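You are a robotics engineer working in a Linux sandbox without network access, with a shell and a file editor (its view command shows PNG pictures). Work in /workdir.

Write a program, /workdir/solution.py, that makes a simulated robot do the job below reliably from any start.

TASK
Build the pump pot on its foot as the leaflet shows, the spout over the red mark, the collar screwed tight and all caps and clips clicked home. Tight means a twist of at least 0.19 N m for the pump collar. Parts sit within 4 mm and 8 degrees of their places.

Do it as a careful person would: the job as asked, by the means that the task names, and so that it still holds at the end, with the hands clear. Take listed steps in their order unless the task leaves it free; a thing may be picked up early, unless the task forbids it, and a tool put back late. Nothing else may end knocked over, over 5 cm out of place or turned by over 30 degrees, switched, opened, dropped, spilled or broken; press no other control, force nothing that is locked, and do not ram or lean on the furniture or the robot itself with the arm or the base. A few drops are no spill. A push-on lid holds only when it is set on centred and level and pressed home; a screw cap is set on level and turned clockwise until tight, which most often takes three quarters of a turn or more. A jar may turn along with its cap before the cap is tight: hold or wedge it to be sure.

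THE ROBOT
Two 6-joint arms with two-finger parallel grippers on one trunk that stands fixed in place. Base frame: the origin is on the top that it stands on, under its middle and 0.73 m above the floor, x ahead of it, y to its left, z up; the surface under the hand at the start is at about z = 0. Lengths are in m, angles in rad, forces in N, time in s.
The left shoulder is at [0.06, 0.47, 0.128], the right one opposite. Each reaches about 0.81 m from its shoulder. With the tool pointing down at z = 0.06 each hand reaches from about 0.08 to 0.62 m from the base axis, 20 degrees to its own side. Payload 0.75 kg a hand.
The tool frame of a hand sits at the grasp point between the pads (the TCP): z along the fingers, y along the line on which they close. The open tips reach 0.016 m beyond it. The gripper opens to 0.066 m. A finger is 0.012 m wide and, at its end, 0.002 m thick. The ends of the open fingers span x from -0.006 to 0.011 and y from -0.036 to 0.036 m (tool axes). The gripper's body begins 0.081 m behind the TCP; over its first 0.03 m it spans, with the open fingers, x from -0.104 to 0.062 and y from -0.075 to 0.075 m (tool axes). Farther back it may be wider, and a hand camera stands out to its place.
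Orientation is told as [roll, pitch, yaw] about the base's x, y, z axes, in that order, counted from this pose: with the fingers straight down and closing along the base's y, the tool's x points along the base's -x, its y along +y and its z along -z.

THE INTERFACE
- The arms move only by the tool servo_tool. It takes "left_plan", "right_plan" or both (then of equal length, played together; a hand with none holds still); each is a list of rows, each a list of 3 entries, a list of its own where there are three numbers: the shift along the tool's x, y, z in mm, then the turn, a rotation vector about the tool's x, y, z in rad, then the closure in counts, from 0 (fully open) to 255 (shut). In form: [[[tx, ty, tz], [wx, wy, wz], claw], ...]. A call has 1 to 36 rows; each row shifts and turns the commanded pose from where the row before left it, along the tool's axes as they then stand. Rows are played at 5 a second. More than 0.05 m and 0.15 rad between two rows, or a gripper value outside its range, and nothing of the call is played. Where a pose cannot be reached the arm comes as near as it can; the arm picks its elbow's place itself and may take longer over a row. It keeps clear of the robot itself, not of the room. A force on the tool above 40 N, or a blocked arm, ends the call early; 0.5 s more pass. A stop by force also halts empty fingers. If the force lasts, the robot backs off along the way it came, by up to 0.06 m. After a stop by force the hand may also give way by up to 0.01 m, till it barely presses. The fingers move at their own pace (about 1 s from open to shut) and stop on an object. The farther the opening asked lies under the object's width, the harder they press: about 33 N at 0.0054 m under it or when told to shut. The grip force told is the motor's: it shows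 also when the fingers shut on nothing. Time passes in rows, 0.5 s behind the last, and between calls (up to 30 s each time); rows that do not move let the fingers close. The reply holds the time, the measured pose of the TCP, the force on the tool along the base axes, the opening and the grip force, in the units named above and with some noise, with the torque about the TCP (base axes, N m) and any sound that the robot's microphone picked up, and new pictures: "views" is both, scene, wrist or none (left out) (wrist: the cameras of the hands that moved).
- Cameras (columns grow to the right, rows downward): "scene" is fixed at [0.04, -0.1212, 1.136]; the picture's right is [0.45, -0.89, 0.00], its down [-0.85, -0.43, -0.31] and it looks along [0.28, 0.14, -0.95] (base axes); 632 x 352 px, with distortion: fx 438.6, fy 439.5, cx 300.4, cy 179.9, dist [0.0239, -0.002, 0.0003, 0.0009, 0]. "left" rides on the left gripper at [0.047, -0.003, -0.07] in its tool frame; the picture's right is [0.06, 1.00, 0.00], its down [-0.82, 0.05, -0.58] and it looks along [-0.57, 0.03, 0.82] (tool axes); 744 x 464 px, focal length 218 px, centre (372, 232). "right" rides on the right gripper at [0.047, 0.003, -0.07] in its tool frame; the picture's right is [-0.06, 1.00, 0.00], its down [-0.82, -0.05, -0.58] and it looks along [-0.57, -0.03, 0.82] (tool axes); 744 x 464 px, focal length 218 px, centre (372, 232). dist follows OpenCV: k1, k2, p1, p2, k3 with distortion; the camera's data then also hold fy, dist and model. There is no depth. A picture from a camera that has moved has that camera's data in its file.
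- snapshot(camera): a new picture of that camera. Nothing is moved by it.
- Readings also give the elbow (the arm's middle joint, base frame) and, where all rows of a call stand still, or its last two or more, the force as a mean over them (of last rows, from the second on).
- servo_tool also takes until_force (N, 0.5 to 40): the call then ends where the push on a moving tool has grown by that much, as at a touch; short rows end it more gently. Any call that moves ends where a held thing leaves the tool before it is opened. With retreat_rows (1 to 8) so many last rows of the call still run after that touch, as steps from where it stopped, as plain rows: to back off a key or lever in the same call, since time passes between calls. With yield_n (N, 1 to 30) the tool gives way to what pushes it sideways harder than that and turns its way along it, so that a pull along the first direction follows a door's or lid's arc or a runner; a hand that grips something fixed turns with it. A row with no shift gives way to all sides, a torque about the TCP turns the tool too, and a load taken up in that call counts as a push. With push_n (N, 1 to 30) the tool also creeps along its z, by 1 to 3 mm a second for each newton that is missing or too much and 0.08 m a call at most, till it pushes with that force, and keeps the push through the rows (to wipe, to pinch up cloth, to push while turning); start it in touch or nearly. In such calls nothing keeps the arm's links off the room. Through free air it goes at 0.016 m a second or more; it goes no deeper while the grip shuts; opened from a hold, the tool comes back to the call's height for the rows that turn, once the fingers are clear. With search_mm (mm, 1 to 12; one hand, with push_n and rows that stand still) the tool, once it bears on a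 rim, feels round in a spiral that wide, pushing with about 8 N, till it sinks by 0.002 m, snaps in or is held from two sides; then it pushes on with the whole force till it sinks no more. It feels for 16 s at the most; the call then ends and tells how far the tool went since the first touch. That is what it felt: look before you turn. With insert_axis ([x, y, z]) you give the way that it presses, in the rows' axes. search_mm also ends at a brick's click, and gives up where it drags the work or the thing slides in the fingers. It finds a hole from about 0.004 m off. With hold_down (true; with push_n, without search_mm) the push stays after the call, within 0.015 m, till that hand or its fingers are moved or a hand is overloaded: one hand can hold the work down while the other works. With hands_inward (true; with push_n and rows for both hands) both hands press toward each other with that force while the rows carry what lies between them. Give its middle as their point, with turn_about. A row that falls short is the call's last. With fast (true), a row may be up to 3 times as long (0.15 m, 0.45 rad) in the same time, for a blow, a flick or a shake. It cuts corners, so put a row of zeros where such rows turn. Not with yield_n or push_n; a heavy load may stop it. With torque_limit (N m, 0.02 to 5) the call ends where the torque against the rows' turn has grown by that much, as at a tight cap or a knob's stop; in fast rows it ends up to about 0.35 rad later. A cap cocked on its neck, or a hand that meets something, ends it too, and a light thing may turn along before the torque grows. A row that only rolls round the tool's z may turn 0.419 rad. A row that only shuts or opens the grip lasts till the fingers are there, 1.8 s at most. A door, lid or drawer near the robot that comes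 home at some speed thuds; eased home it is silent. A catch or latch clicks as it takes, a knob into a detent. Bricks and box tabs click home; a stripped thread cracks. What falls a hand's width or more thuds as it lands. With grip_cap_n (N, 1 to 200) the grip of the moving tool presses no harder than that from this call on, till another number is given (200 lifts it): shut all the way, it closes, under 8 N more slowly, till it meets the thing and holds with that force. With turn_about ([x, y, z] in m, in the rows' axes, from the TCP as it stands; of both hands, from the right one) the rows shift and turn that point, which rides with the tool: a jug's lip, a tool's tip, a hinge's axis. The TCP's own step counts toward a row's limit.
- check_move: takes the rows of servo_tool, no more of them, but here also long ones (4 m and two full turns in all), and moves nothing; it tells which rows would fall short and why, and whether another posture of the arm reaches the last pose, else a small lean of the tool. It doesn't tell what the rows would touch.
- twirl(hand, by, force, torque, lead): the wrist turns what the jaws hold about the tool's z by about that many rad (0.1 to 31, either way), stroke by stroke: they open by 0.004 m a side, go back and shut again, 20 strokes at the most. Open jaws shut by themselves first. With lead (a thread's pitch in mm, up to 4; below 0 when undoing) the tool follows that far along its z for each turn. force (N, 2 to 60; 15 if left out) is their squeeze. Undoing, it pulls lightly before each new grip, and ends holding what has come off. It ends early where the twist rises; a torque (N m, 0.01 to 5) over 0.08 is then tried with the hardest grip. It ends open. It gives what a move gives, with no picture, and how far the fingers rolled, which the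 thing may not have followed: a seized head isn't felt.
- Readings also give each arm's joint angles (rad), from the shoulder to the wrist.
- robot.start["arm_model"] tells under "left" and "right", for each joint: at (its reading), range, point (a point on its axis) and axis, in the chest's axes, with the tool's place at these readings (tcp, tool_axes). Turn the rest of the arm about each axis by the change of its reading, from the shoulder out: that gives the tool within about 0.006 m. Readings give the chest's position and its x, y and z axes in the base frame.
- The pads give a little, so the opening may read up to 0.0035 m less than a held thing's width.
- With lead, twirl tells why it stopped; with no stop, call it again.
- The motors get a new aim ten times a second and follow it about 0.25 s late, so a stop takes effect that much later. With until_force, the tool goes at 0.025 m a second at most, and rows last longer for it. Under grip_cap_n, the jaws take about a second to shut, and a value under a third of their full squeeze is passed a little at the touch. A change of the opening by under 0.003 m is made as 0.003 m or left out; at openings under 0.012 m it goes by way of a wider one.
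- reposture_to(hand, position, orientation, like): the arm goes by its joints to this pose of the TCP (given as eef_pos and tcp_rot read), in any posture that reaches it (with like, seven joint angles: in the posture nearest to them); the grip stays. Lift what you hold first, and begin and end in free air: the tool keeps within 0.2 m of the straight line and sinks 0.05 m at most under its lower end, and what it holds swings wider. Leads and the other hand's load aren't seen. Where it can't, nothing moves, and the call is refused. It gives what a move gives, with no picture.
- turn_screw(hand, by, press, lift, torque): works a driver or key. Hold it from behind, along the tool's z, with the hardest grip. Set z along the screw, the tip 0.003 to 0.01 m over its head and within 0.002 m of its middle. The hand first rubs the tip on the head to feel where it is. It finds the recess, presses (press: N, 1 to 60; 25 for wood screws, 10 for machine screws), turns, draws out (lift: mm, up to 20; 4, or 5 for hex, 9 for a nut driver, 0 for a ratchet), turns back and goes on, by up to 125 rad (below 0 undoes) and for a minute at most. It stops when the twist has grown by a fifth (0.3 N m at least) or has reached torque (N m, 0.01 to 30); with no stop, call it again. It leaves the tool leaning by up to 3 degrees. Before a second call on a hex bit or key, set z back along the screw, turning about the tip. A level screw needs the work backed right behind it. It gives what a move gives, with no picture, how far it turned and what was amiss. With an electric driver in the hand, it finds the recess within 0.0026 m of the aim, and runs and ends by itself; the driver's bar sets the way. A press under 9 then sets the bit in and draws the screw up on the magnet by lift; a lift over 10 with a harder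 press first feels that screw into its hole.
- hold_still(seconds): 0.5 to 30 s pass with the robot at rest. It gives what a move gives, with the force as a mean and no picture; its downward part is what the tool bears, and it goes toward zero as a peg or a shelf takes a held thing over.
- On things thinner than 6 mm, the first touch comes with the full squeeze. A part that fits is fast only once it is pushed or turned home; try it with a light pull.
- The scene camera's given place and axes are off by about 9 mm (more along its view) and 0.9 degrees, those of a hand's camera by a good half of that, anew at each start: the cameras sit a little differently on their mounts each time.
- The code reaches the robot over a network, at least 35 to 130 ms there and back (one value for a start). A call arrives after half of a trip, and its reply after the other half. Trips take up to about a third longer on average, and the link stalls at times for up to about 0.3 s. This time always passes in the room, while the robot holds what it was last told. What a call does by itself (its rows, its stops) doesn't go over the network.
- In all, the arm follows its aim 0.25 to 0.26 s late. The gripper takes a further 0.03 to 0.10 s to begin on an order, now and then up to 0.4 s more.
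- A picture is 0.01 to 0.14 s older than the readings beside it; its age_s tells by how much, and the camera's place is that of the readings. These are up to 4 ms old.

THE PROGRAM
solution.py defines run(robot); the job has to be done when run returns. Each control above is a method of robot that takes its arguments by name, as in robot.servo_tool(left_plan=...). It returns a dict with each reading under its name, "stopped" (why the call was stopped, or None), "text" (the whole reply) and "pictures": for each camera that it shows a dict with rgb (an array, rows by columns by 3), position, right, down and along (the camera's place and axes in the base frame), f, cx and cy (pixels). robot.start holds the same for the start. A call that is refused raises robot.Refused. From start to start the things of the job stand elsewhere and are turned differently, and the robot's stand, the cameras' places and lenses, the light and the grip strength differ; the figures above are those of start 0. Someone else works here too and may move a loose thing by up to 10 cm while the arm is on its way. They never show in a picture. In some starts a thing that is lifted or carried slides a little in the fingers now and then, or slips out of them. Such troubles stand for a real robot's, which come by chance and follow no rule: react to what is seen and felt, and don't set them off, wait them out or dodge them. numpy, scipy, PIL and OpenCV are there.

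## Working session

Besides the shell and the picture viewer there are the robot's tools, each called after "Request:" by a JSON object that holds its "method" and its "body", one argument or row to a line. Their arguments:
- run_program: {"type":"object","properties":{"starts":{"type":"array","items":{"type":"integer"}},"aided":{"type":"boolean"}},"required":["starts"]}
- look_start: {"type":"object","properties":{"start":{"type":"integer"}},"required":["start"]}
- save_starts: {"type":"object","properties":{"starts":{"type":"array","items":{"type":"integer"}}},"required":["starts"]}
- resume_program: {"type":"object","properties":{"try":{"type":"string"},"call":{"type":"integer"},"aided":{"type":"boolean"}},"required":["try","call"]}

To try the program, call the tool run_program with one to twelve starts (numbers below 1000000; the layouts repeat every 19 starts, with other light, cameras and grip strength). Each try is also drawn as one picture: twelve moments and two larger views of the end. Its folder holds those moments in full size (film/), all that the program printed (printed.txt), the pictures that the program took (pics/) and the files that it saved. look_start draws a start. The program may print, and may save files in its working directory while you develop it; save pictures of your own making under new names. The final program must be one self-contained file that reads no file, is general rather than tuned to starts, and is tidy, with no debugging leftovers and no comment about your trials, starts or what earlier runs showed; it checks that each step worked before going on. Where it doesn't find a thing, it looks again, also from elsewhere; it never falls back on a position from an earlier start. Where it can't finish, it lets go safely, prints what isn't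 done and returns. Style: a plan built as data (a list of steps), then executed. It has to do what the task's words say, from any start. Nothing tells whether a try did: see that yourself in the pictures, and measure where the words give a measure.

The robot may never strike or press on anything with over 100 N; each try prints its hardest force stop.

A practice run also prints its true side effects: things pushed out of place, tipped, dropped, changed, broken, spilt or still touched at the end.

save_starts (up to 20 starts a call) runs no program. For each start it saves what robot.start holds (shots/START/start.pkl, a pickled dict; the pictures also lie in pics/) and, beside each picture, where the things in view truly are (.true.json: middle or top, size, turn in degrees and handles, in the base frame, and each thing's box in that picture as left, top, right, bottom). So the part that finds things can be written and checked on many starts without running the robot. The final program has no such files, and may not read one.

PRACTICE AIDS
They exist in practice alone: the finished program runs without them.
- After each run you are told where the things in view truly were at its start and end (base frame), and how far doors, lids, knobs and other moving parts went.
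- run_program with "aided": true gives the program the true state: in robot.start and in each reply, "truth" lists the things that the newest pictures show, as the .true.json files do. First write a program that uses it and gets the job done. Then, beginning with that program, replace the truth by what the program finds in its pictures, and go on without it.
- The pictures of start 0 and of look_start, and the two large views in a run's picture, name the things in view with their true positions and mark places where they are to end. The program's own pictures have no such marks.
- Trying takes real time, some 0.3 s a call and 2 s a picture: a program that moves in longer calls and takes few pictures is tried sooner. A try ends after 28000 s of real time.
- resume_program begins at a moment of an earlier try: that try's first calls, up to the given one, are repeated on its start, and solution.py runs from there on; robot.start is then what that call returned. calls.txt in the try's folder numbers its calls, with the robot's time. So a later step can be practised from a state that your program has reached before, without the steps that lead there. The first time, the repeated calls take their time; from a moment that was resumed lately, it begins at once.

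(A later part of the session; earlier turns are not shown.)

```bash
cd /workdir && cat src/s1_geom.py src/s2_parts.py
```

```text
"""Builds the pump pot on its foot, in the order of the leaflet.

The arms first look over the table; the parts that they see also calibrate the arms and their cameras.
Then the steps of PLAN are carried out: each part is found, taken, measured in the hand, set in its place
and checked there. Poses are 4 x 4 matrices in the base frame; lengths are in m, those of shapes in mm.
"""
from contextlib import suppress
from copy import copy
from dataclasses import dataclass

import cv2
import numpy as np
from scipy.optimize import least_squares
from scipy.spatial import ConvexHull
from scipy.spatial.transform import Rotation

UP = np.array([0.0, 0.0, 1.0])
X, Y, Z = 0, 1, 2
RANDOM = np.random.default_rng(0)


class Trouble(Exception):
    """Something did not go as meant."""


class NoWay(Trouble):
    """An arm cannot get where it is wanted; it has not moved."""


class NoRoom(NoWay):
    """A hand has no room where it would have to let a part go."""


# ---------------------------------------------------------------- geometry

def norm(v):
    return np.sqrt((v * v).sum(-1))


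def unit(v):
    return v / np.maximum(norm(v), 1e-12)[..., None]


def pose(rotation=np.eye(3), position=(0, 0, 0)):
    T = np.eye(4)
    T[:3, :3], T[:3, 3] = rotation, position
    return T


def shift(x=0.0, y=0.0, z=0.0):
    return pose(position=(x, y, z))


def turn(axis, angle):
    """The turn about one of the axes X, Y, Z; an array of angles gives an array of poses."""
    i, j = (axis + 1) % 3, (axis + 2) % 3
    T = np.zeros(np.shape(angle) + (4, 4))
    T[..., axis, axis] = T[..., 3, 3] = 1
    T[..., i, i] = T[..., j, j] = np.cos(angle)
    T[..., j, i] = np.sin(angle)
    T[..., i, j] = -T[..., j, i]
    return T


def inv(T):
    return np.linalg.inv(T)


def apply(T, points):
    return points @ T[:3, :3].T + T[:3, 3]


def twist(x):
    """The pose of a rotation vector and a shift, given as six numbers."""
    return pose(Rotation.from_rotvec(x[:3]).as_matrix(), x[3:])


def untwist(T):
    return np.r_[Rotation.from_matrix(T[:3, :3]).as_rotvec(), T[:3, 3]]


def tilt_of(T):
    return np.arccos(np.clip(T[2, 2], -1, 1))


def yaw_of(T):
    return np.arctan2(T[1, 0] - T[0, 1], T[0, 0] + T[1, 1])


def wrap(angle):
    return (angle + np.pi) % (2 * np.pi) - np.pi


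# ---------------------------------------------------------------- shapes

def box(x0, x1, y0, y1, z0, z1):
    return [(x, y, z) for x in (x0, x1) for y in (y0, y1) for z in (z0, z1)]


def prism(outline, half_width):
    return [(x, y, z) for x in (-half_width, half_width) for y, z in outline]


class Shape:
    """A profile of (r, z) points, anticlockwise, turned about z, and convex blocks given by their corners."""

    def __init__(self, profile=(), blocks=()):
        self.profile = np.array(profile, float).reshape(-1, 2) / 1000
        self.sides = np.roll(self.profile, -1, 0) - self.profile
        self.normals = unit(self.sides[:, ::-1] * [1, -1])
        self.blocks = [np.array(corners, float) / 1000 for corners in blocks]
        self.planes, self.lines = [], []
        for corners in self.blocks:
            hull = ConvexHull(corners)
            self.planes.append(np.unique(hull.equations.round(6), axis=0))
            for face, neighbours in enumerate(hull.neighbors):
                for k, other in enumerate(neighbours):
                    n0, n1 = hull.equations[[face, other], :3]
                    if other > face and n0 @ n1 < 0.99:
                        self.lines.append((*corners[np.delete(hull.simplices[face], k)], n0, n1))
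        self.points = np.vstack(self.blocks + [self.wire(0.022)])
        ring = turn(Z, np.arange(16) * np.pi / 8)[:, :3, :3]
        self.pieces = [np.linspace(b[:, None], b, 6).reshape(-1, 3) for b in self.blocks]
        self.pieces += [(ring @ [[r0, r1], [0, 0], [z0, z1]]).swapaxes(1, 2).reshape(-1, 3) for (r0, z0), (r1, z1)
                                     in zip(self.profile, self.profile + self.sides) if z1 > z0]
        self.low, self.high = self.points.min(0), self.points.max(0)
        self.middle = (self.low + self.high) / 2
        self.radius = norm(self.points - self.middle).max()

    def wire(self, step):
        """Points spread over the turned surface and along the edges of the blocks."""
        points = [np.linspace(a, b, int(norm(b - a) / step) + 2) for a, b, _, _ in self.lines]
        for start, side in zip(self.profile, self.sides):
            for r, z in np.linspace(start, start + side, int(norm(side) / step) + 1, endpoint=False):
                angles = np.linspace(0, 2 * np.pi, 4 * int(1.6 * r / step + 1.6), endpoint=False)
                points.append(np.c_[r * np.cos(angles), r * np.sin(angles), z + 0 * angles])
        return np.vstack(points)

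    def distance(self, points):
        """How far the points lie outside the shape."""
        nearest = np.full(len(points), np.inf)
        if len(self.profile):
            r = np.hypot(points[:, :1], points[:, 1:2]) - self.profile[:, 0]
            z = points[:, 2:] - self.profile[:, 1]
            dr, dz = self.sides.T
            along = np.clip((r * dr + z * dz) / (dr * dr + dz * dz), 0, 1)
            crossed = ((z < 0) != (z < dz)) & ((r * dz < z * dr) == (dz > 0))
            nearest = np.hypot(r - along * dr, z - along * dz).min(1) * (1 - 2 * (crossed.sum(1) % 2))
        for planes in self.planes:
            beyond = points @ planes[:, :3].T + planes[:, 3]
            nearest = np.minimum(nearest, beyond.max(1))
        return nearest

    def hides(self, eye, points):
        """Which of the points the shape hides from the eye."""
        rays = points - eye
        hidden = np.zeros(len(points), bool)
        if len(self.profile):
            a, b = self.normals.T
            c = (self.normals * self.profile).sum(1) - b * eye[2]
            e = b * rays[:, 2:]
            square = a * a * (rays[:, :2] ** 2).sum(1)[:, None] - e * e
            square = np.where(abs(square) < 1e-16, 1e-16, square)
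            linear = a * a * (rays[:, :2] @ eye[:2])[:, None] + c * e
            root = linear ** 2 - square * (a * a * (eye[:2] @ eye[:2]) - c * c)
            for sign in (-1, 1):
                t = (sign * np.sqrt(np.maximum(root, 0)) - linear) / square
                r = np.hypot(eye[0] + t * rays[:, :1], eye[1] + t * rays[:, 1:2]) - self.profile[:, 0]
                z = eye[2] + t * rays[:, 2:] - self.profile[:, 1]
                along = (r * self.sides[:, 0] + z * self.sides[:, 1]) / (self.sides ** 2).sum(1)
                on_side = (root > -1e-16) & (along >= 0) & (along <= 1) & (abs(r * a + z * b) < 1e-5)
                hidden |= (on_side & (t > 0) & (t < 1)).any(1)
        for planes in self.planes:
            slope = rays @ planes[:, :3].T
            t = -(planes[:, :3] @ eye + planes[:, 3]) / np.where(abs(slope) < 1e-12, 1e-12, slope)
            hidden |= np.where(slope < 0, t, 0).max(1, initial=0) < np.where(slope >= 0, t, 1).min(1, initial=1)
        return hidden

    def edges(self, eye, step):
        """Points on the edges that the eye sees, their tangents and normals, and which lie on the outline."""
        found = []

        def add(points, *vectors):
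            found.append([points] + [np.broadcast_to(v, points.shape) for v in vectors])

        def shares(length):
            count = int(length / step + 0.6)
            return (np.arange(count)[:, None] + 0.5) / max(count, 1)

        away, bearing = np.hypot(eye[0], eye[1]), np.arctan2(eye[1], eye[0])
        for i, (r, z) in enumerate(self.profile):
            n0, n1, side = self.normals[i - 1], self.normals[i], self.sides[i]
            if r > 0:
                angles = bearing + np.linspace(0, 2 * np.pi, int(2 * np.pi * r / step) + 6, endpoint=False)
                out = np.c_[np.cos(angles), np.sin(angles), 0 * angles]
                add(out * r + UP * z, out[:, [1, 0, 2]] * [-1, 1, 0], out * n0[0] + UP * n0[1],
                    out * n1[0] + UP * n1[1])
            grazing = n1[0] * r - n1[1] * (eye[2] - z)
            if abs(grazing) < abs(n1[0]) * away and r + side[0] / 2 > 0:
                line = self.profile[i] + shares(norm(side)) * side
                for sign in (-1, 1):
                    angle = bearing + sign * np.arccos(grazing / n1[0] / away)
                    out = np.array([np.cos(angle), np.sin(angle), 0])
                    normal, lean = out * n1[0] + UP * n1[1], unit(eye - out * r - UP * z) * 0.3
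                    add(line[:, :1] * out + line[:, 1:] * UP, unit(out * side[0] + UP * side[1]),
                        normal + lean, normal - lean)
        for a, b, n0, n1 in self.lines:
            add(a + shares(norm(b - a)) * (b - a), unit(b - a), n0, n1)
        points, tangents, n0, n1 = (np.concatenate(column) for column in zip(*found))
        facing0, facing1 = ((n * (eye - points)).sum(1) > 0 for n in (n0, n1))
        normals, outline = unit(n0 + n1), facing0 != facing1
        keep = outline | (facing0 & ((n0 * n1).sum(1) < 0.85))
        keep[keep] = ~self.hides(eye, points[keep] + normals[keep] * 2e-4)
        return points[keep], tangents[keep], normals[keep], outline[keep]


# ---------------------------------------------------------------- the parts

PAD = np.array([0.003, 0.0, 0.012])     # the point of the tool, just behind the fingertips, that a pinch is made at
FULL_OPEN = 0.0659


@dataclass
class Part:
    """A thing on the table. It stands on z = 0 of its own frame as it will stand in the pot."""
    shape: Shape
    colour: str
    pinches: tuple = ()     # (pose in the part with y along the closing line, width, pitches about that line)
    spins: int = 24         # in how many directions about its z it can be pinched
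    keyed: bool = False     # whether its turn about z matters in the pot
    squeeze: float = 200    # the most force that it is held with; little for what is soft
    rests: tuple = (np.eye(4),)     # the poses in which it can lie on the table
    fallen: tuple = ()      # those in which it may lie besides, after a fall
    cues: tuple = ()        # what it is looked for by, besides its colour
    alike: tuple = ()       # other poses that it can be taken in: end for end, or leant over by the closing fingers
    rise: float = 0.012     # how far it is lifted straight up
    weak_pinches: tuple = ()        # those that only do to move it to a better place
    tippy: bool = False     # whether it is stood on the table only as a last resort
    key: str = ""           # the colour of its blocks, if only they show how it is turned

    def __post_init__(self):
        spun = turn(Z, np.arange(self.spins) * 2 * np.pi / self.spins)
        kinds = [(at, width, pitch) for at, width, pitches in [*self.pinches, *self.weak_pinches]
                 for pitch in np.radians(pitches)]
        self.grasps = np.array([spun @ at @ turn(Y, np.pi + pitch) @ shift(*-PAD) for at, _, pitch in kinds])
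        self.widths = np.array([width for _, width, _ in kinds])
        self.slants = np.array([pitch for _, _, pitch in kinds])
        self.weak = np.where(np.arange(len(kinds)) < sum(len(pinch[2]) for pinch in self.pinches), 0, np.inf)[:, None]


def across(z, diameter, most=45):
    return [(shift(z=z / 1000), diameter / 1000, range(-most, most + 1, 15))]


def by_wall(z, radius, most=45):
    return [(shift(0, side * radius / 1000, z / 1000), 0.003, range(-most, most + 1, 15)) for side in (-1, 1)]


def hoop(inner, outer, height):
    return [(inner, 0), (outer - 0.7, 0), (outer, 0.9), (outer, height - 1), (outer - 0.8, height), (inner, height)]


def lying(height, lean, along):
    """The pose of a part whose z leans by so many degrees, with the point so far along it at that height."""
    return shift(z=height / 1000) @ turn(Y, np.radians(lean)) @ shift(z=-along / 1000)


def end_for_end(height):
    return (shift(z=height / 1000) @ turn(X, np.pi),)


def mirrored(*blocks):
    return [[(side * x, y, z) for x, y, z in block] for block in blocks for side in (-1, 1)]


FOOT = Shape([(0, 0), (60, 0), (60, 6.5), (59.2, 7.6), (12, 7.6), (12, 13), (10.5, 14.5), (4.9, 14.5), (4.9, 29.7),
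              (3.5, 31.5), (0, 31.5)], [[(x, y, z) for x, y in ((-11, -58), (11, -58), (0, -72)) for z in (0, 8)]])
PAN = Shape([(5.5, 0), (57.3, 0), (58, 1), (58, 27), (57.3, 28), (56, 28), (54.7, 26.5), (54.7, 4), (5.5, 4)])
LINER = Shape([(0, 0), (20.9, 0), (32.6, 8.4), (40.9, 17.6), (43.8, 29.4), (43.8, 86), (40.9, 98.6), (33.8, 108.6),
               (21, 113.4), (21, 133.7), (17.1, 133.7), (17.1, 108.6), (0, 108.6)])
SHOULDER = Shape([(55, 0), (58, 0), (58, 19.3), (56.4, 22.5), (28.2, 22.5), (28.2, 82.2), (25.9, 82.2), (25.9, 22.5),
                  (21.2, 22.5), (21.2, 19.5), (55, 19.5)],
                 mirrored(box(7.8, 10.7, -52.4, -31.1, 22.5, 31.2), box(35.7, 39, -10.5, 10.5, 22.5, 34.8),
                          box(49.1, 52.4, -10.5, 10.5, 22.5, 34.8), box(39, 49.1, 7.8, 10.5, 22.5, 34.8),
                          box(39, 49.1, -10.5, -7.8, 22.5, 34.8)))
RISER = Shape([(0, 0), (4, 0), (4, 104.7), (12.7, 104.7), (16, 108.1), (16, 119.1), (23.3, 119.1), (23.3, 132.2),
               (22.4, 133), (0, 133)])
SPOUT = Shape(blocks=[prism([(26.7, 0), (26.7, 18.5), (-12, 18.5), (-26.7, 7.1), (-26.7, 0)], 6.7)])
BELLOWS = Shape([(11.9, 0), (23, 0), (24.5, 1.5), (24.5, 25.5), (23.6, 27.7), (13.4, 27.7), (11.9, 26)])
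SPRING = Shape([(8.3, 0.7), (9.1, 0.7), (10.3, 1.9), (10.3, 25.1), (9.1, 26.3), (8.3, 26.3)])
PLATE = Shape([(0, 0), (24.7, 0), (24.7, 3.7), (15, 3.7), (15, 26.1), (13.5, 27.7), (0, 27.7)])
COLLAR = Shape([(29, 0), (31.9, 0), (31.9, 8.7), (27.9, 11.2), (27.9, 21.3), (15.6, 21.3), (15.6, 19), (26, 19),
                (29, 9)])
PRESS_CAP = Shape([(0, 0), (20.9, 0), (20.9, 11.4), (18.4, 13.7), (0, 13.7)])
HANDLE = Shape(blocks=mirrored(box(39.4, 48.9, -6.1, 6.1, 0, 115.6))
               + [prism([(-6.1, 115.6), (6.1, 115.6), (6.1, 126), (4.1, 128), (-4.1, 128), (-6.1, 126)], 48.9)])
HOLDER = Shape(blocks=[box(-57.9, 57.9, -19.8, 19.8, 0, 7)]
               + mirrored(box(30.3, 57.9, 8.3, 17.7, 7, 33), box(30.3, 57.9, -17.7, -8.3, 7, 33)))
STAND = Shape([(0, 0), (35.6, 0), (35.6, 7.5), (34.6, 8.5), (11, 8.5), (11, 68.3), (10, 69.3), (6.6, 69.3),
               (4.6, 67.3), (4.6, 8.5), (0, 8.5)])

SHELF = Shape(blocks=[box(0, 12, -224, 224, 124, 136), box(24, 90, -218, -206, 0, 124), box(24, 90, 206, 218, 0, 124)])

JACKET_PINCHES = [(shift(-way * aside, side * 0.0527, z), 0.003, [way * pitch]) for way in (-1, 1) for side in (-1, 1)
                  for aside, z, pitch in ((0.004, 0.122, 38), (0.007, 0.126, 47), (0.008, 0.1285, 55))]
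RISER_PINCHES = [(shift(z=z), 0.008, (-135, -120, -105, -90, -75, -60, -45, 45, 60, 75, 90, 105, 120, 135)) for z in (0.09, 0.055)]
SPOUT_PINCHES = [(shift(0, y, 0.0145) @ turn(Z, side * np.pi / 2), 0.0134, range(-45, 46, 15))
                 for y in (0.0, -0.008) for side in (-1, 1)]
SPOUT_PINCHES += [(turn(Z, half) @ shift(0.0038 * np.sin(np.radians(pitch)), 0, 0.0048 + 0.0038 * np.cos(np.radians(pitch))),
                   0.0534, [pitch]) for half in (0, np.pi) for pitch in (-60, -52, -45, -38, -30, 30, 38, 45, 52, 60)]
SPOUT_PINCHES += [(shift(0, 0.004, 0.0092) @ turn(Y, side * np.pi / 2) @ turn(Z, half * np.pi / 2) @ shift(z=0.002), 0.0185,
                   (-60, -52, -45, -38, -30, -15, 0, 15, 30, 38, 45, 52, 60)) for side in (-1, 1) for half in (-1, 1)]

PARTS = {
    "foot": Part(FOOT, "black", keyed=True, key="red"),
    "ball ring": Part(Shape(hoop(12.6, 28, 8)), "yellow", across(6.5, 56, 30)),
    "bottom pan": Part(PAN, "cream", by_wall(14, 56.1, 30)),
    "pivot cap": Part(Shape(hoop(0, 9, 16)), "gold", across(9, 18), fallen=(lying(9, 90, 8),)),
    "liner seat": Part(Shape([(9.7, 0), (29, 0), (29, 22.8), (9.7, 17.8)]), "orange", across(14, 58), squeeze=9),
    "glass liner": Part(LINER, "metal", across(121, 42), fallen=(lying(43.8, 90, 60),)),
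    "steel jacket": Part(Shape([(51.3, 0), (54, 0), (54, 130), (51.3, 130)]), "metal", by_wall(116, 52.7, 30),
                         rests=(np.eye(4), lying(54, 90, 65)), alike=end_for_end(130), cues=("bright",),
                         weak_pinches=JACKET_PINCHES),
    "trim band": Part(Shape(hoop(55, 58.3, 16)), "red", by_wall(13.5, 56.6, 15)),
    "neck seal": Part(Shape(hoop(22.4, 27.8, 8)), "blue", by_wall(7.2, 25.1, 15)),
    "shoulder": Part(SHOULDER, "cream", across(66, 56.4), keyed=True, key="cream"),
    "riser tube": Part(RISER, "black", across(127, 46.6, 90), weak_pinches=RISER_PINCHES, rests=(lying(13.6, 80.8, 67),), cues=("metal",)),
    "spout": Part(SPOUT, "black", SPOUT_PINCHES, spins=1, keyed=True,
                  rests=(np.eye(4), lying(6.7, 90, 9), lying(6.7, -90, 9))),
    "bellows": Part(BELLOWS, "white", across(23, 49), squeeze=12, fallen=(lying(24.5, 90, 14),)),
    "spring": Part(SPRING, "metal", across(21, 21.4, 60), fallen=(lying(10.7, 90, 13.5),), alike=end_for_end(27)),
    "push plate": Part(PLATE, "tan", across(20, 30)),
    "collar": Part(COLLAR, "black", across(16.5, 60, 30)),
    "press cap": Part(PRESS_CAP, "red", across(7.5, 41.8)),
    "handle": Part(HANDLE, "black", [(shift(z=0.123), 0.0122, range(-60, -14, 5))], spins=2, rise=0.034, tippy=True,
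                   alike=tuple(shift(z=0.013) @ turn(X, lean) @ shift(z=-0.013) for lean in (-0.11, 0.11))),
    "handle holder": Part(HOLDER, "wood", spins=2),
    "shelf": Part(SHELF, "wood"),
    "riser stand": Part(STAND, "metal"),
    "tower": Part(SHOULDER, "cream", [(shift(z=0.055), 0.0564, (-90, -80, -70, 70, 80, 90))]),
}
```

```bash
cd /workdir && cat src/s3_see.py src/s4_arm.py
```

```text
# ---------------------------------------------------------------- pictures

SWELL = 0.5     # pixels
SPHERE = unit(np.array([p for p in np.ndindex(3, 3, 3) if p != (1, 1, 1)]) - 1.0)


def fingertips(width):
    """The front half of the two fingers, in the tool's frame."""
    half = width * 500
    return Shape(blocks=[[(x, side * half, 16) for x in (-2.1, 8.3)]
                         + [(x, side * (half + y), -32) for x in (-16.6, 17.9) for y in (3.4, 21)] for side in (-1, 1)])


def finger_backs(width):
    half = width * 500
    return Shape(blocks=[[(x, side * (half + y), z) for z, xs, ys in ((-30, (-17, 18), (2.5, 22)),
                                                                      (-52, (-28, 29), (4.5, 29)),
                                                                      (-62, (-28, 29), (5, 29)))
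                          for x in xs for y in ys] for side in (-1, 1)])


def camera_pose(picture):
    axes = np.c_[picture["right"], picture["down"], picture["along"]]
    return pose(Rotation.from_matrix(axes).as_matrix(), picture["position"])


class View:
    """A picture of an arm's camera, the pose T of that camera, and the pixels that the robot itself leaves free."""

    def __init__(self, picture, arm, balls):
        self.rgb, self.f = picture["rgb"], picture["f"]
        self.centre = np.array([picture["cx"], picture["cy"]]) - 0.5
        self.arm, self.q, self.width, self.balls = arm, arm.q, arm.width, balls
        self.shades = None
        self.orient()

    def orient(self):
        """Places the camera by the arm's calibration as it now stands."""
        self.tool = self.arm.tool(self.q)
        self.T = self.tool @ self.arm.lens()
        self.own = [(fingertips(self.width + 0.001), self.tool)]
        self.free = np.pad(np.ones_like(self.rgb[8:, 8:, 0]), 4)
        for corners in finger_backs(self.width).blocks:
            self.mask(apply(self.tool, corners))
        for *middle, radius in self.balls:
            self.mask(middle + SPHERE * radius)

    def pixels(self, local):
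        return local[..., :2] / np.maximum(local[..., 2:], 1e-3) * self.f + self.centre

    def project(self, points):
        return self.pixels(apply(inv(self.T), points))

    def mask(self, points):
        """Takes the convex hull of the points out of the free pixels."""
        local = apply(inv(self.T), points)
        if (local[:, 2] > 0.004).sum() > 2:
            corners = np.clip(self.pixels(local[local[:, 2] > 0.004]), -3e4, 3e4).astype(np.int32)
            cv2.fillConvexPoly(self.free, cv2.convexHull(corners), 0)

    def without(self, things):
        """The same view with the pixels of these things taken out."""
        view = copy(self)
        view.free = np.ones_like(self.free)
        for shape, T in things:
            for piece in shape.pieces:
                view.mask(apply(T, piece))
        view.free = self.free & cv2.erode(view.free, np.ones((5, 5), np.uint8))
        return view

    def pick(self, image, uv):
        rows, columns = self.free.shape
        return image[np.clip(uv[..., 1] + 0.5, 0, rows - 1).astype(int), np.clip(uv[..., 0] + 0.5, 0, columns - 1).astype(int)]

    def sees(self, uv):
        return self.pick(self.free, uv) > 0

    def outline(self, shape, T, others=(), spacing=3.0):
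        """Where the edges of a shape at T show: points in the base frame, their pixels and normals there."""
        M = inv(self.T) @ T
        eye = inv(M)[:3, 3]
        step = spacing * max(norm(eye - shape.middle), 0.06) / self.f
        points, tangents, normals, rim = shape.edges(eye, step)
        local = apply(M, points)
        uv = self.pixels(local)
        keep = (local[:, 2] > 0.01) & self.sees(uv)
        middle = apply(T, shape.middle) - self.T[:3, 3]
        for other, at in list(others) + self.own:
            there = apply(at, other.middle) - self.T[:3, 3]
            nearest = middle * np.clip(there @ middle / (middle @ middle), 0, 1)
            if keep.any() and norm(there - nearest) < other.radius + shape.radius:
                into = inv(at) @ T
                keep[keep] = ~other.hides(apply(into, eye), apply(into, points[keep] + normals[keep] * 5e-4))
        points, tangents, normals, rim, local, uv = (a[keep] for a in (points, tangents, normals, rim, local, uv))
        across_edge = unit(self.pixels(local + tangents @ M[:3, :3].T * 1e-4) - uv)[:, ::-1] * [1, -1]
        outward = self.pixels(local + normals @ M[:3, :3].T * 1e-4) - uv
        across_edge *= np.where((outward * across_edge).sum(1) < 0, -1, 1)[:, None]
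        return apply(T, points), uv, across_edge, rim

    def sample(self, image, uv):
        flat = uv.reshape(len(uv), -1, 2).astype(np.float32)
        values = cv2.remap(image, flat, None, cv2.INTER_CUBIC, borderMode=cv2.BORDER_REPLICATE)
        return values.reshape(uv.shape[:-1] + image.shape[2:])

    def steps(self, uv, normals, reach):
        """The steps in colour along each normal, every half pixel out to the reach: offsets and strengths."""
        d = np.arange(-reach - 1.25, reach + 1.3, 0.5)
        beside = np.array([-1.3, 0, 1.3])[:, None] * (normals[:, ::-1] * [1, -1])[:, None, None]
        colours = self.sample(self.rgb.astype(np.float32),
                              uv[:, None, None] + d[:, None, None] * normals[:, None, None] + beside).mean(2)
        rise = norm(colours[:, 3:] - colours[:, :-3])
        before, here, after = rise[:, :-2], rise[:, 1:-1], rise[:, 2:]
        peak = (here > before) & (here >= after)
        offsets = d[1:-4] + 0.75 + 0.25 * peak * (before - after) / np.minimum(before - 2 * here + after, -1e-6)
        contrast = here / (6 + 0.1 * colours.mean(2)[:, 2:-3])
        return offsets, peak * contrast ** 2 / (1 + contrast ** 2)

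    def gradients(self, points, normals):
        """How many pixels each edge point moves along its normal for a shift of 1 m along each base axis."""
        local = apply(inv(self.T), points)
        slope = np.c_[normals, -(normals * local[:, :2]).sum(1) / local[:, 2]] * self.f / local[:, 2:]
        return slope @ self.T[:3, :3].T


def nearest_steps(offsets, strengths, blur):
    """For every place along each normal: the step that draws an edge there most, and its strength."""
    count = offsets.shape[1]
    best, drawn, strength = np.zeros(offsets.shape), offsets.copy(), np.zeros(offsets.shape)
    for k in range(-min(int(5 * blur), count - 1), min(int(5 * blur), count - 1) + 1):
        here, there = np.s_[:, max(-k, 0):count - max(k, 0)], np.s_[:, max(k, 0):count + min(k, 0)]
        pull = strengths[there] * np.exp(-0.5 * (k / 2 / blur) ** 2)
        wins = pull > best[here]
        for table, value in ((best, pull), (drawn, offsets[there]), (strength, strengths[there])):
            np.copyto(table[here], value, where=wins)
    return drawn, strength


@dataclass
class Fit:
    T: np.ndarray
    match: float = 0.0      # the share of the edges that the pictures bear out
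    count: int = 0          # how many edge points were in view
    swell: float = 0.0      # by how many pixels the outline shows wider than the shape's
    colour: float = 0.0     # the share of them that have the part's colour

    @property
    def quality(self):
        return self.match * self.colour


def fit(shape, T, views, spread, frame=None, others=()):
    """Moves a shape from T till its edges lie on those of the pictures.

    The spread says how far it may be off: three turns and three shifts in the given frame, or in the base's axes
    about its middle. Many guesses are drawn to the edges together, and the best one is kept. The outline may also
    swell a little, as blur makes it, so that the size that a thing shows in does not count for too much.
    """
    frame = pose(position=apply(T, shape.middle)) if frame is None else frame
    spread, state, result = np.r_[spread, SWELL], np.zeros(7), Fit(T)
    for guesses, scatter, farthest in ((150, 1.0, 36), (40, 0.3, 10), (1, 0.0, 4), (1, 0.0, 3)):
        moved, swell = frame @ twist((state * spread)[:6]), state[6] * SWELL
        seen = [(view, *view.outline(shape, moved @ inv(frame) @ T, others, 4.5 if guesses > 1 else 3.0))
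                for view in views]
        seen = [(view, points, uv + swell * rim[:, None] * normals, normals, rim)
                for view, points, uv, normals, rim in seen if len(points) > 3]
        if not seen:
            return Fit(T)
        slopes = np.vstack([view.gradients(points, normals) for view, points, _, normals, _ in seen]) @ frame[:3, :3]
        levers = (np.vstack([entry[1] for entry in seen]) - moved[:3, 3]) @ frame[:3, :3]
        J = np.c_[np.cross(levers, slopes), slopes, np.concatenate([entry[4] for entry in seen])] * spread
        reach = int(np.clip(2.5 * scatter * np.percentile(norm(J), 90) + 3, 3, farthest))
        offsets, strengths = map(np.vstack, zip(*(view.steps(uv, n, reach) for view, _, uv, n, _ in seen)))
        trust = min(1.0, 60 / len(J))
        tried = RANDOM.normal(0, scatter, (guesses, 7))
        tried[0] = 0
        products, rows = (J[:, :, None] * J[:, None]).reshape(-1, 49), np.arange(len(J))
        for blur in (min(reach / 4, 4.0), min(reach / 5, 2.2), 1.2 if guesses > 1 else 0.8):
            drawn, strength = nearest_steps(offsets, strengths, blur)
            for _ in range(3):
                at = tried @ J.T
                column = np.clip(2 * (at + reach) + 0.5, 0, 4 * reach).astype(int)
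                miss = drawn[rows, column] - at
                weight = strength[rows, column] * np.exp(-0.5 * (miss / blur) ** 2)
                score = weight.sum(1) * trust - 0.5 * ((state + tried) ** 2).sum(1)
                gain = trust * 2 / blur ** 2
                tried = tried + np.linalg.solve((weight @ products).reshape(-1, 7, 7) * gain + np.eye(7),
                                                ((weight * miss) @ J * gain - state - tried)[..., None])[..., 0]
        state = state + tried[score.argmax()]
        result = Fit(frame @ twist((state * spread)[:6]) @ inv(frame) @ T, weight[score.argmax()].mean(), len(J),
                     state[6] * SWELL)
    return result


# ---------------------------------------------------------------- the arms

UPPER_ARM, UPPER_BEND, FOREARM, HAND = np.hypot(0.3, 0.06), np.arctan2(0.06, 0.3), 0.3, 0.2
JOINT_LOW = np.array([-2.9, -1.7, 0.42, -2.93, 0.22, -2.93])        # the wrist is never straightened
JOINT_HIGH = np.array([2.9, 1.15, 3.0, 2.93, 2.08, 2.93])
STIFFNESS = np.array([170.0, 230.0, 300.0, 60.0, 80.0, 20.0])                       # N m / rad
FRICTION = np.array([1.5, 16, 5.5, 1.5, 5, 2]) / 1000       # how far a moving joint lags behind its aim
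SAG = np.array([0, -5, 0, 2, 0, 0]) / 1000
NEAR_ENOUGH = np.array([1.5, 4, 3, 3, 3, 4]) / 1000
SHUT, EMPTY = 255, 0.0013        # the closure of a grip, and the width under which it holds nothing
ROLL_PITCH_YAW_ZERO = np.diag([-1.0, 1.0, -1.0])


def hand_balls(width):
    """Balls (x, y, z, radius) that fill the hand, with the room that each piece of it is to be given."""
    balls = [(x, y, z, 0.008) for x in (-0.012, 0.011) for y in np.linspace(-0.071, 0.071, 10) for z in (-0.079, -0.091)]
    balls += [(0.047, 0, -0.079, 0.019), (-0.085, 0, -0.114, 0.035), (-0.05, 0, -0.118, 0.027), (-0.028, 0, -0.086, 0.02),
              (-0.016, 0, -0.116, 0.034), (-0.01, 0, -0.157, 0.046), (0, 0, -0.2, 0.047)]
    for back in (0.002, 0.007, 0.014, 0.024, 0.038, 0.054, 0.07, 0.083):
        inner, outer = 0.07 * back, min(0.44 * back + 0.0005, 0.028)
        radius = (outer - inner) / 2
        low, high = max(-0.0021 - 0.36 * back, -0.029), min(0.0083 + 0.24 * back, 0.026)
        balls += [(x, side * (width / 2 + inner + radius), 0.016 - back, radius + 0.03 * back)
                  for side in (-1, 1) for x in np.linspace(low + radius, high - radius, 3)]
    return np.array(balls)


class Arm:
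    """One arm. Its joint angles q are those that it reads; poses are true ones, by way of the calibration."""

    def __init__(self, robot, side):
        self.robot, self.side = robot, side
        self.sign = -1 if side == "left" else 1
        self.shoulder = np.array([0.06, -0.47 * self.sign, 0.128])
        self.home = np.array([0.0, -0.35, 1.75, 0.0, 1.55, 0.0])
        self.errors = np.zeros(17)      # joint offsets, tilt and shift of the base, turn and shift of the camera
        self.sag, self.way = SAG.copy(), np.zeros(6)
        self.read(robot.start)
        self.aim, self.claw = self.q.copy(), 0
        self.mount = inv(self.links(self.q)[2]) @ camera_pose(robot.start["pictures"][side])
        self.table = None               # the colour of the table to its camera
        self.clicked = False            # whether a click was heard

    # ---- kinematics

    def links(self, q):
        """The poses of upper arm, forearm and tool of an arm without errors."""
        q = np.moveaxis(q, -1, 0)
        upper = shift(*self.shoulder) @ turn(Z, self.sign * q[0]) @ turn(Y, q[1])
        fore = upper @ shift(0.06, 0, 0.3) @ turn(Y, q[2])
        wrist = turn(Z, self.sign * q[3]) @ turn(Y, q[4]) @ turn(Z, self.sign * q[5])
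        return upper, fore, fore @ shift(z=FOREARM) @ wrist @ shift(z=HAND)

    def solve(self, T):
        """The joint angles of an arm without errors; NaN where T is out of reach."""
        wrist = T[..., :3, 3] - T[..., :3, 2] * HAND - self.shoulder
        heading = np.arctan2(wrist[..., 1], wrist[..., 0])
        cosine = ((wrist ** 2).sum(-1) - UPPER_ARM ** 2 - FOREARM ** 2) / (2 * UPPER_ARM * FOREARM)
        bend = np.arccos(np.clip(cosine, -1, 1))
        lean = (np.arctan2(norm(wrist[..., :2]), wrist[..., 2])
                - np.arctan2(FOREARM * np.sin(bend), UPPER_ARM + FOREARM * np.cos(bend)))
        M = turn(Y, -lean - bend) @ turn(Z, -heading) @ T
        roll = self.sign * np.arctan2(M[..., 1, 2], M[..., 0, 2])
        spin = self.sign * np.arctan2(M[..., 2, 1], -M[..., 2, 0])
        q = np.stack([self.sign * heading, lean - UPPER_BEND, bend + UPPER_BEND, roll,
                      np.arccos(np.clip(M[..., 2, 2], -1, 1)), spin], -1)
        return np.where((abs(cosine) < 1)[..., None], q, np.nan)

    def base(self, errors):
        return shift(*self.shoulder) @ twist(np.r_[errors[6:8], 0, errors[8:11]]) @ shift(*-self.shoulder)

    def tool(self, q=None, errors=None):
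        q, errors = self.q if q is None else q, self.errors if errors is None else errors
        return self.base(errors) @ self.links(q + errors[:6])[2]

    def lens(self, errors=None):
        """The camera in the tool's frame."""
        return self.mount @ twist((self.errors if errors is None else errors)[11:])

    def joints(self, T):
        """The joint angles that bring the tool to T; NaN where there are none."""
        q = self.solve(inv(self.base(self.errors)) @ T) - self.errors[:6]
        return np.where(((q > JOINT_LOW) & (q < JOINT_HIGH)).all(-1)[..., None], q, np.nan)

    def balls(self, q, in_hand):
        """The middles and radii of balls that fill the arm and those given in the tool's frame."""
        upper, fore, tool = (self.base(self.errors) @ link for link in self.links(q + self.errors[:6]))
        on_upper = np.array([(0, 0, 0.12, 0.05), (0, 0, 0.19, 0.045), (0, 0, 0.25, 0.045), (0, 0, 0.3, 0.05)])
        on_fore = np.c_[np.zeros((6, 2)), np.linspace(0, 0.25, 6), (0.06, 0.05, 0.04, 0.04, 0.045, 0.045)]
        sets = ((upper, on_upper), (fore, on_fore), (tool, in_hand))
        middles = [balls[:, :3] @ np.swapaxes(T[..., :3, :3], -1, -2) + T[..., None, :3, 3] for T, balls in sets]
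        return np.concatenate(middles, -2), np.concatenate([balls[:, 3] for _, balls in sets])

    def give(self, point, wrench):
        """How far the aim has to lie beyond the joints for the tool to exert a torque and force at a point."""
        T = self.tool()
        motions = [untwist(shift(*-point) @ self.tool(self.q + step) @ inv(T) @ shift(*point)) / 1e-4
                   for step in np.eye(6) * 1e-4]
        return np.array(motions) @ wrench / STIFFNESS

    # ---- motion

    def read(self, reply):
        rotation = Rotation.from_euler("xyz", reply[self.side + "_tcp_rot"]).as_matrix() @ ROLL_PITCH_YAW_ZERO
        coarse = np.array(reply[self.side + "_joint angles"])[[0, 1, 3, 4, 5, 6]]
        fine = self.solve(pose(rotation, reply[self.side + "_eef_pos"]))
        self.q = fine if abs(fine - coarse).max() < 0.03 else coarse
        self.width = reply[self.side + "_width"]
        self.force = np.array(reply[self.side + "_force"])
        self.torque = np.array(reply[self.side + "_ft_torque"])

    def play(self, aims, again=4, **options):
        """Sends the motors through a list of joint aims, one row each unless they lie too far apart."""
        qs = [self.aim]
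        for aim in aims:
            step = abs(aim - qs[-1])
            count = int(max(step.sum() / 0.14, step @ [0.8, 0.8, 0.5, 0.2, 0.2, 0] / 0.048)) + 1
            move = untwist(inv(self.links(qs[-1])[2]) @ self.links(aim)[2])
            if norm(move[:3]) < 0.145 and norm(move[3:]) < 0.048 and step.max() < 0.16:
                count = 1
            qs.extend(np.linspace(qs[-1], aim, count + 1)[1:])
        poses = self.links(np.array(qs))[2]
        moves = [untwist(inv(a) @ b) for a, b in zip(poses, poses[1:])]
        rows = [[(move[3:] * 1000).tolist(), move[:3].tolist(), self.claw] for move in moves]
        for first in range(0, len(rows), 36):
            plan = {self.side + "_plan": rows[first:first + 36]}
            if len(rows) > 4 and "hand would fall short" in self.robot.check_move(**plan)["text"]:
                raise NoWay(f"the {self.side} arm cannot go that way")
            reply = self.robot.servo_tool(**plan, **options)
            self.read(reply)
            self.aim = qs[min(first + 36, len(rows))]
            self.clicked |= any(line.startswith("heard") and ("snap" in line or "click" in line)
                                for line in reply["text"].splitlines())
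            if reply["stopped"]:
                self.aim = self.q.copy()
                if "left the tool" not in reply["text"] or not again:
                    raise Trouble(f"the {self.side} arm was stopped: {reply['stopped']}")
                self.play([self.aim], again // 2)       # a soft part may only seem to have left: the width tells
                return self.play(qs[min(norm(qs - self.q).argmin() + 1, len(rows)):], again - 1, **options)
            if "out of reach" in reply["text"] or abs(self.q - self.aim).max() > 0.15:
                self.aim = self.q + self.sag + self.way * FRICTION
                raise Trouble(f"the {self.side} arm did not get where it was sent")
            if self.claw == SHUT and self.width < EMPTY:
                self.claw -= 1
                raise Trouble(f"the {self.side} hand is empty")
        return reply

    def travel(self, waypoints, pace=1.0):
        """Goes through joint angles, gently at both ends, leading each joint by the lag of its friction."""
        path = np.vstack([np.linspace(a, b, 21)[:-1] for a, b in zip([self.q] + waypoints, waypoints)] + waypoints[-1:])
        tools = self.links(path)[2]
        effort = np.maximum(norm(np.diff(tools[:, :3, 3], axis=0)) / 0.04, norm(np.diff(path, axis=0)) / 0.13) / pace
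        done = np.r_[0, np.cumsum(effort + 1e-9)]
        count = int(done[-1] + min(done[-1] * 2, 3)) + 1
        speed = np.minimum(np.minimum(np.arange(count) + 1, np.arange(count, 0, -1) * 0.7), 3)
        marks = np.cumsum(speed) / speed.sum() * done[-1]
        qs = np.array([np.interp(marks, done, column) for column in path.T]).T
        aims = []
        for before, q in zip(np.vstack([self.q, qs]), qs):
            self.way = np.where(abs(q - before) > NEAR_ENOUGH / count, np.sign(q - before), self.way)
            aims.append(q + self.sag + self.way * FRICTION)
        self.play(aims)

    def learn(self, wanted, gain):
        self.sag = np.clip(self.sag + gain * np.clip(wanted - self.q, -0.008, 0.008), SAG - 0.035, SAG + 0.035)

    def reach(self, T):
        q = self.joints(T)
        if np.isnan(q).any():
            raise NoWay(f"the {self.side} arm cannot reach that far")
        return q

    def glide(self, T, pace=0.5):
        """Moves the tool to T along a straight line."""
        start = self.tool()
        move = untwist(inv(start) @ T)
        count = int(max(norm(move[3:]) / 0.015, norm(move[:3]) / 0.1)) + 1
        qs = [self.reach(start @ twist(move * (k + 1) / count)) for k in range(count)]
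        if abs(np.diff([self.q] + qs, axis=0)).max() > 0.8:
            raise NoWay(f"the {self.side} wrist would have to swing round")
        self.travel(qs, pace)
        self.learn(qs[-1], 0.3)

    def nudge(self, T, gain=0.5, beyond=0.0):
        """One small step toward T; in free air it learns how the joints sag."""
        wanted = self.reach(T)
        moving = abs(wanted - self.q) > NEAR_ENOUGH
        self.way = np.where(moving, np.sign(wanted - self.q), self.way)
        self.play([wanted + self.sag + self.way * FRICTION + beyond])
        self.learn(wanted, gain * (moving | (FRICTION < 0.003)))

    def settle(self, T, point=PAD, within=0.0005, tries=8):
        """Nudges till a point of the tool lies where it does at T."""
        for attempt in range(tries):
            now = self.tool()
            miss = apply(T, point) - apply(now, point)
            if max(norm(miss * [1, 1, 0.4]), 0.06 * norm(untwist(inv(now) @ T)[:3])) < within * (1 + attempt / 8):
                break
            self.nudge(T)

    def jaws(self, width, squeeze=200):
        self.claw = int(np.clip(round(SHUT * (1 - width / FULL_OPEN)), 0, SHUT))
        self.play([self.aim], grip_cap_n=squeeze)
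```

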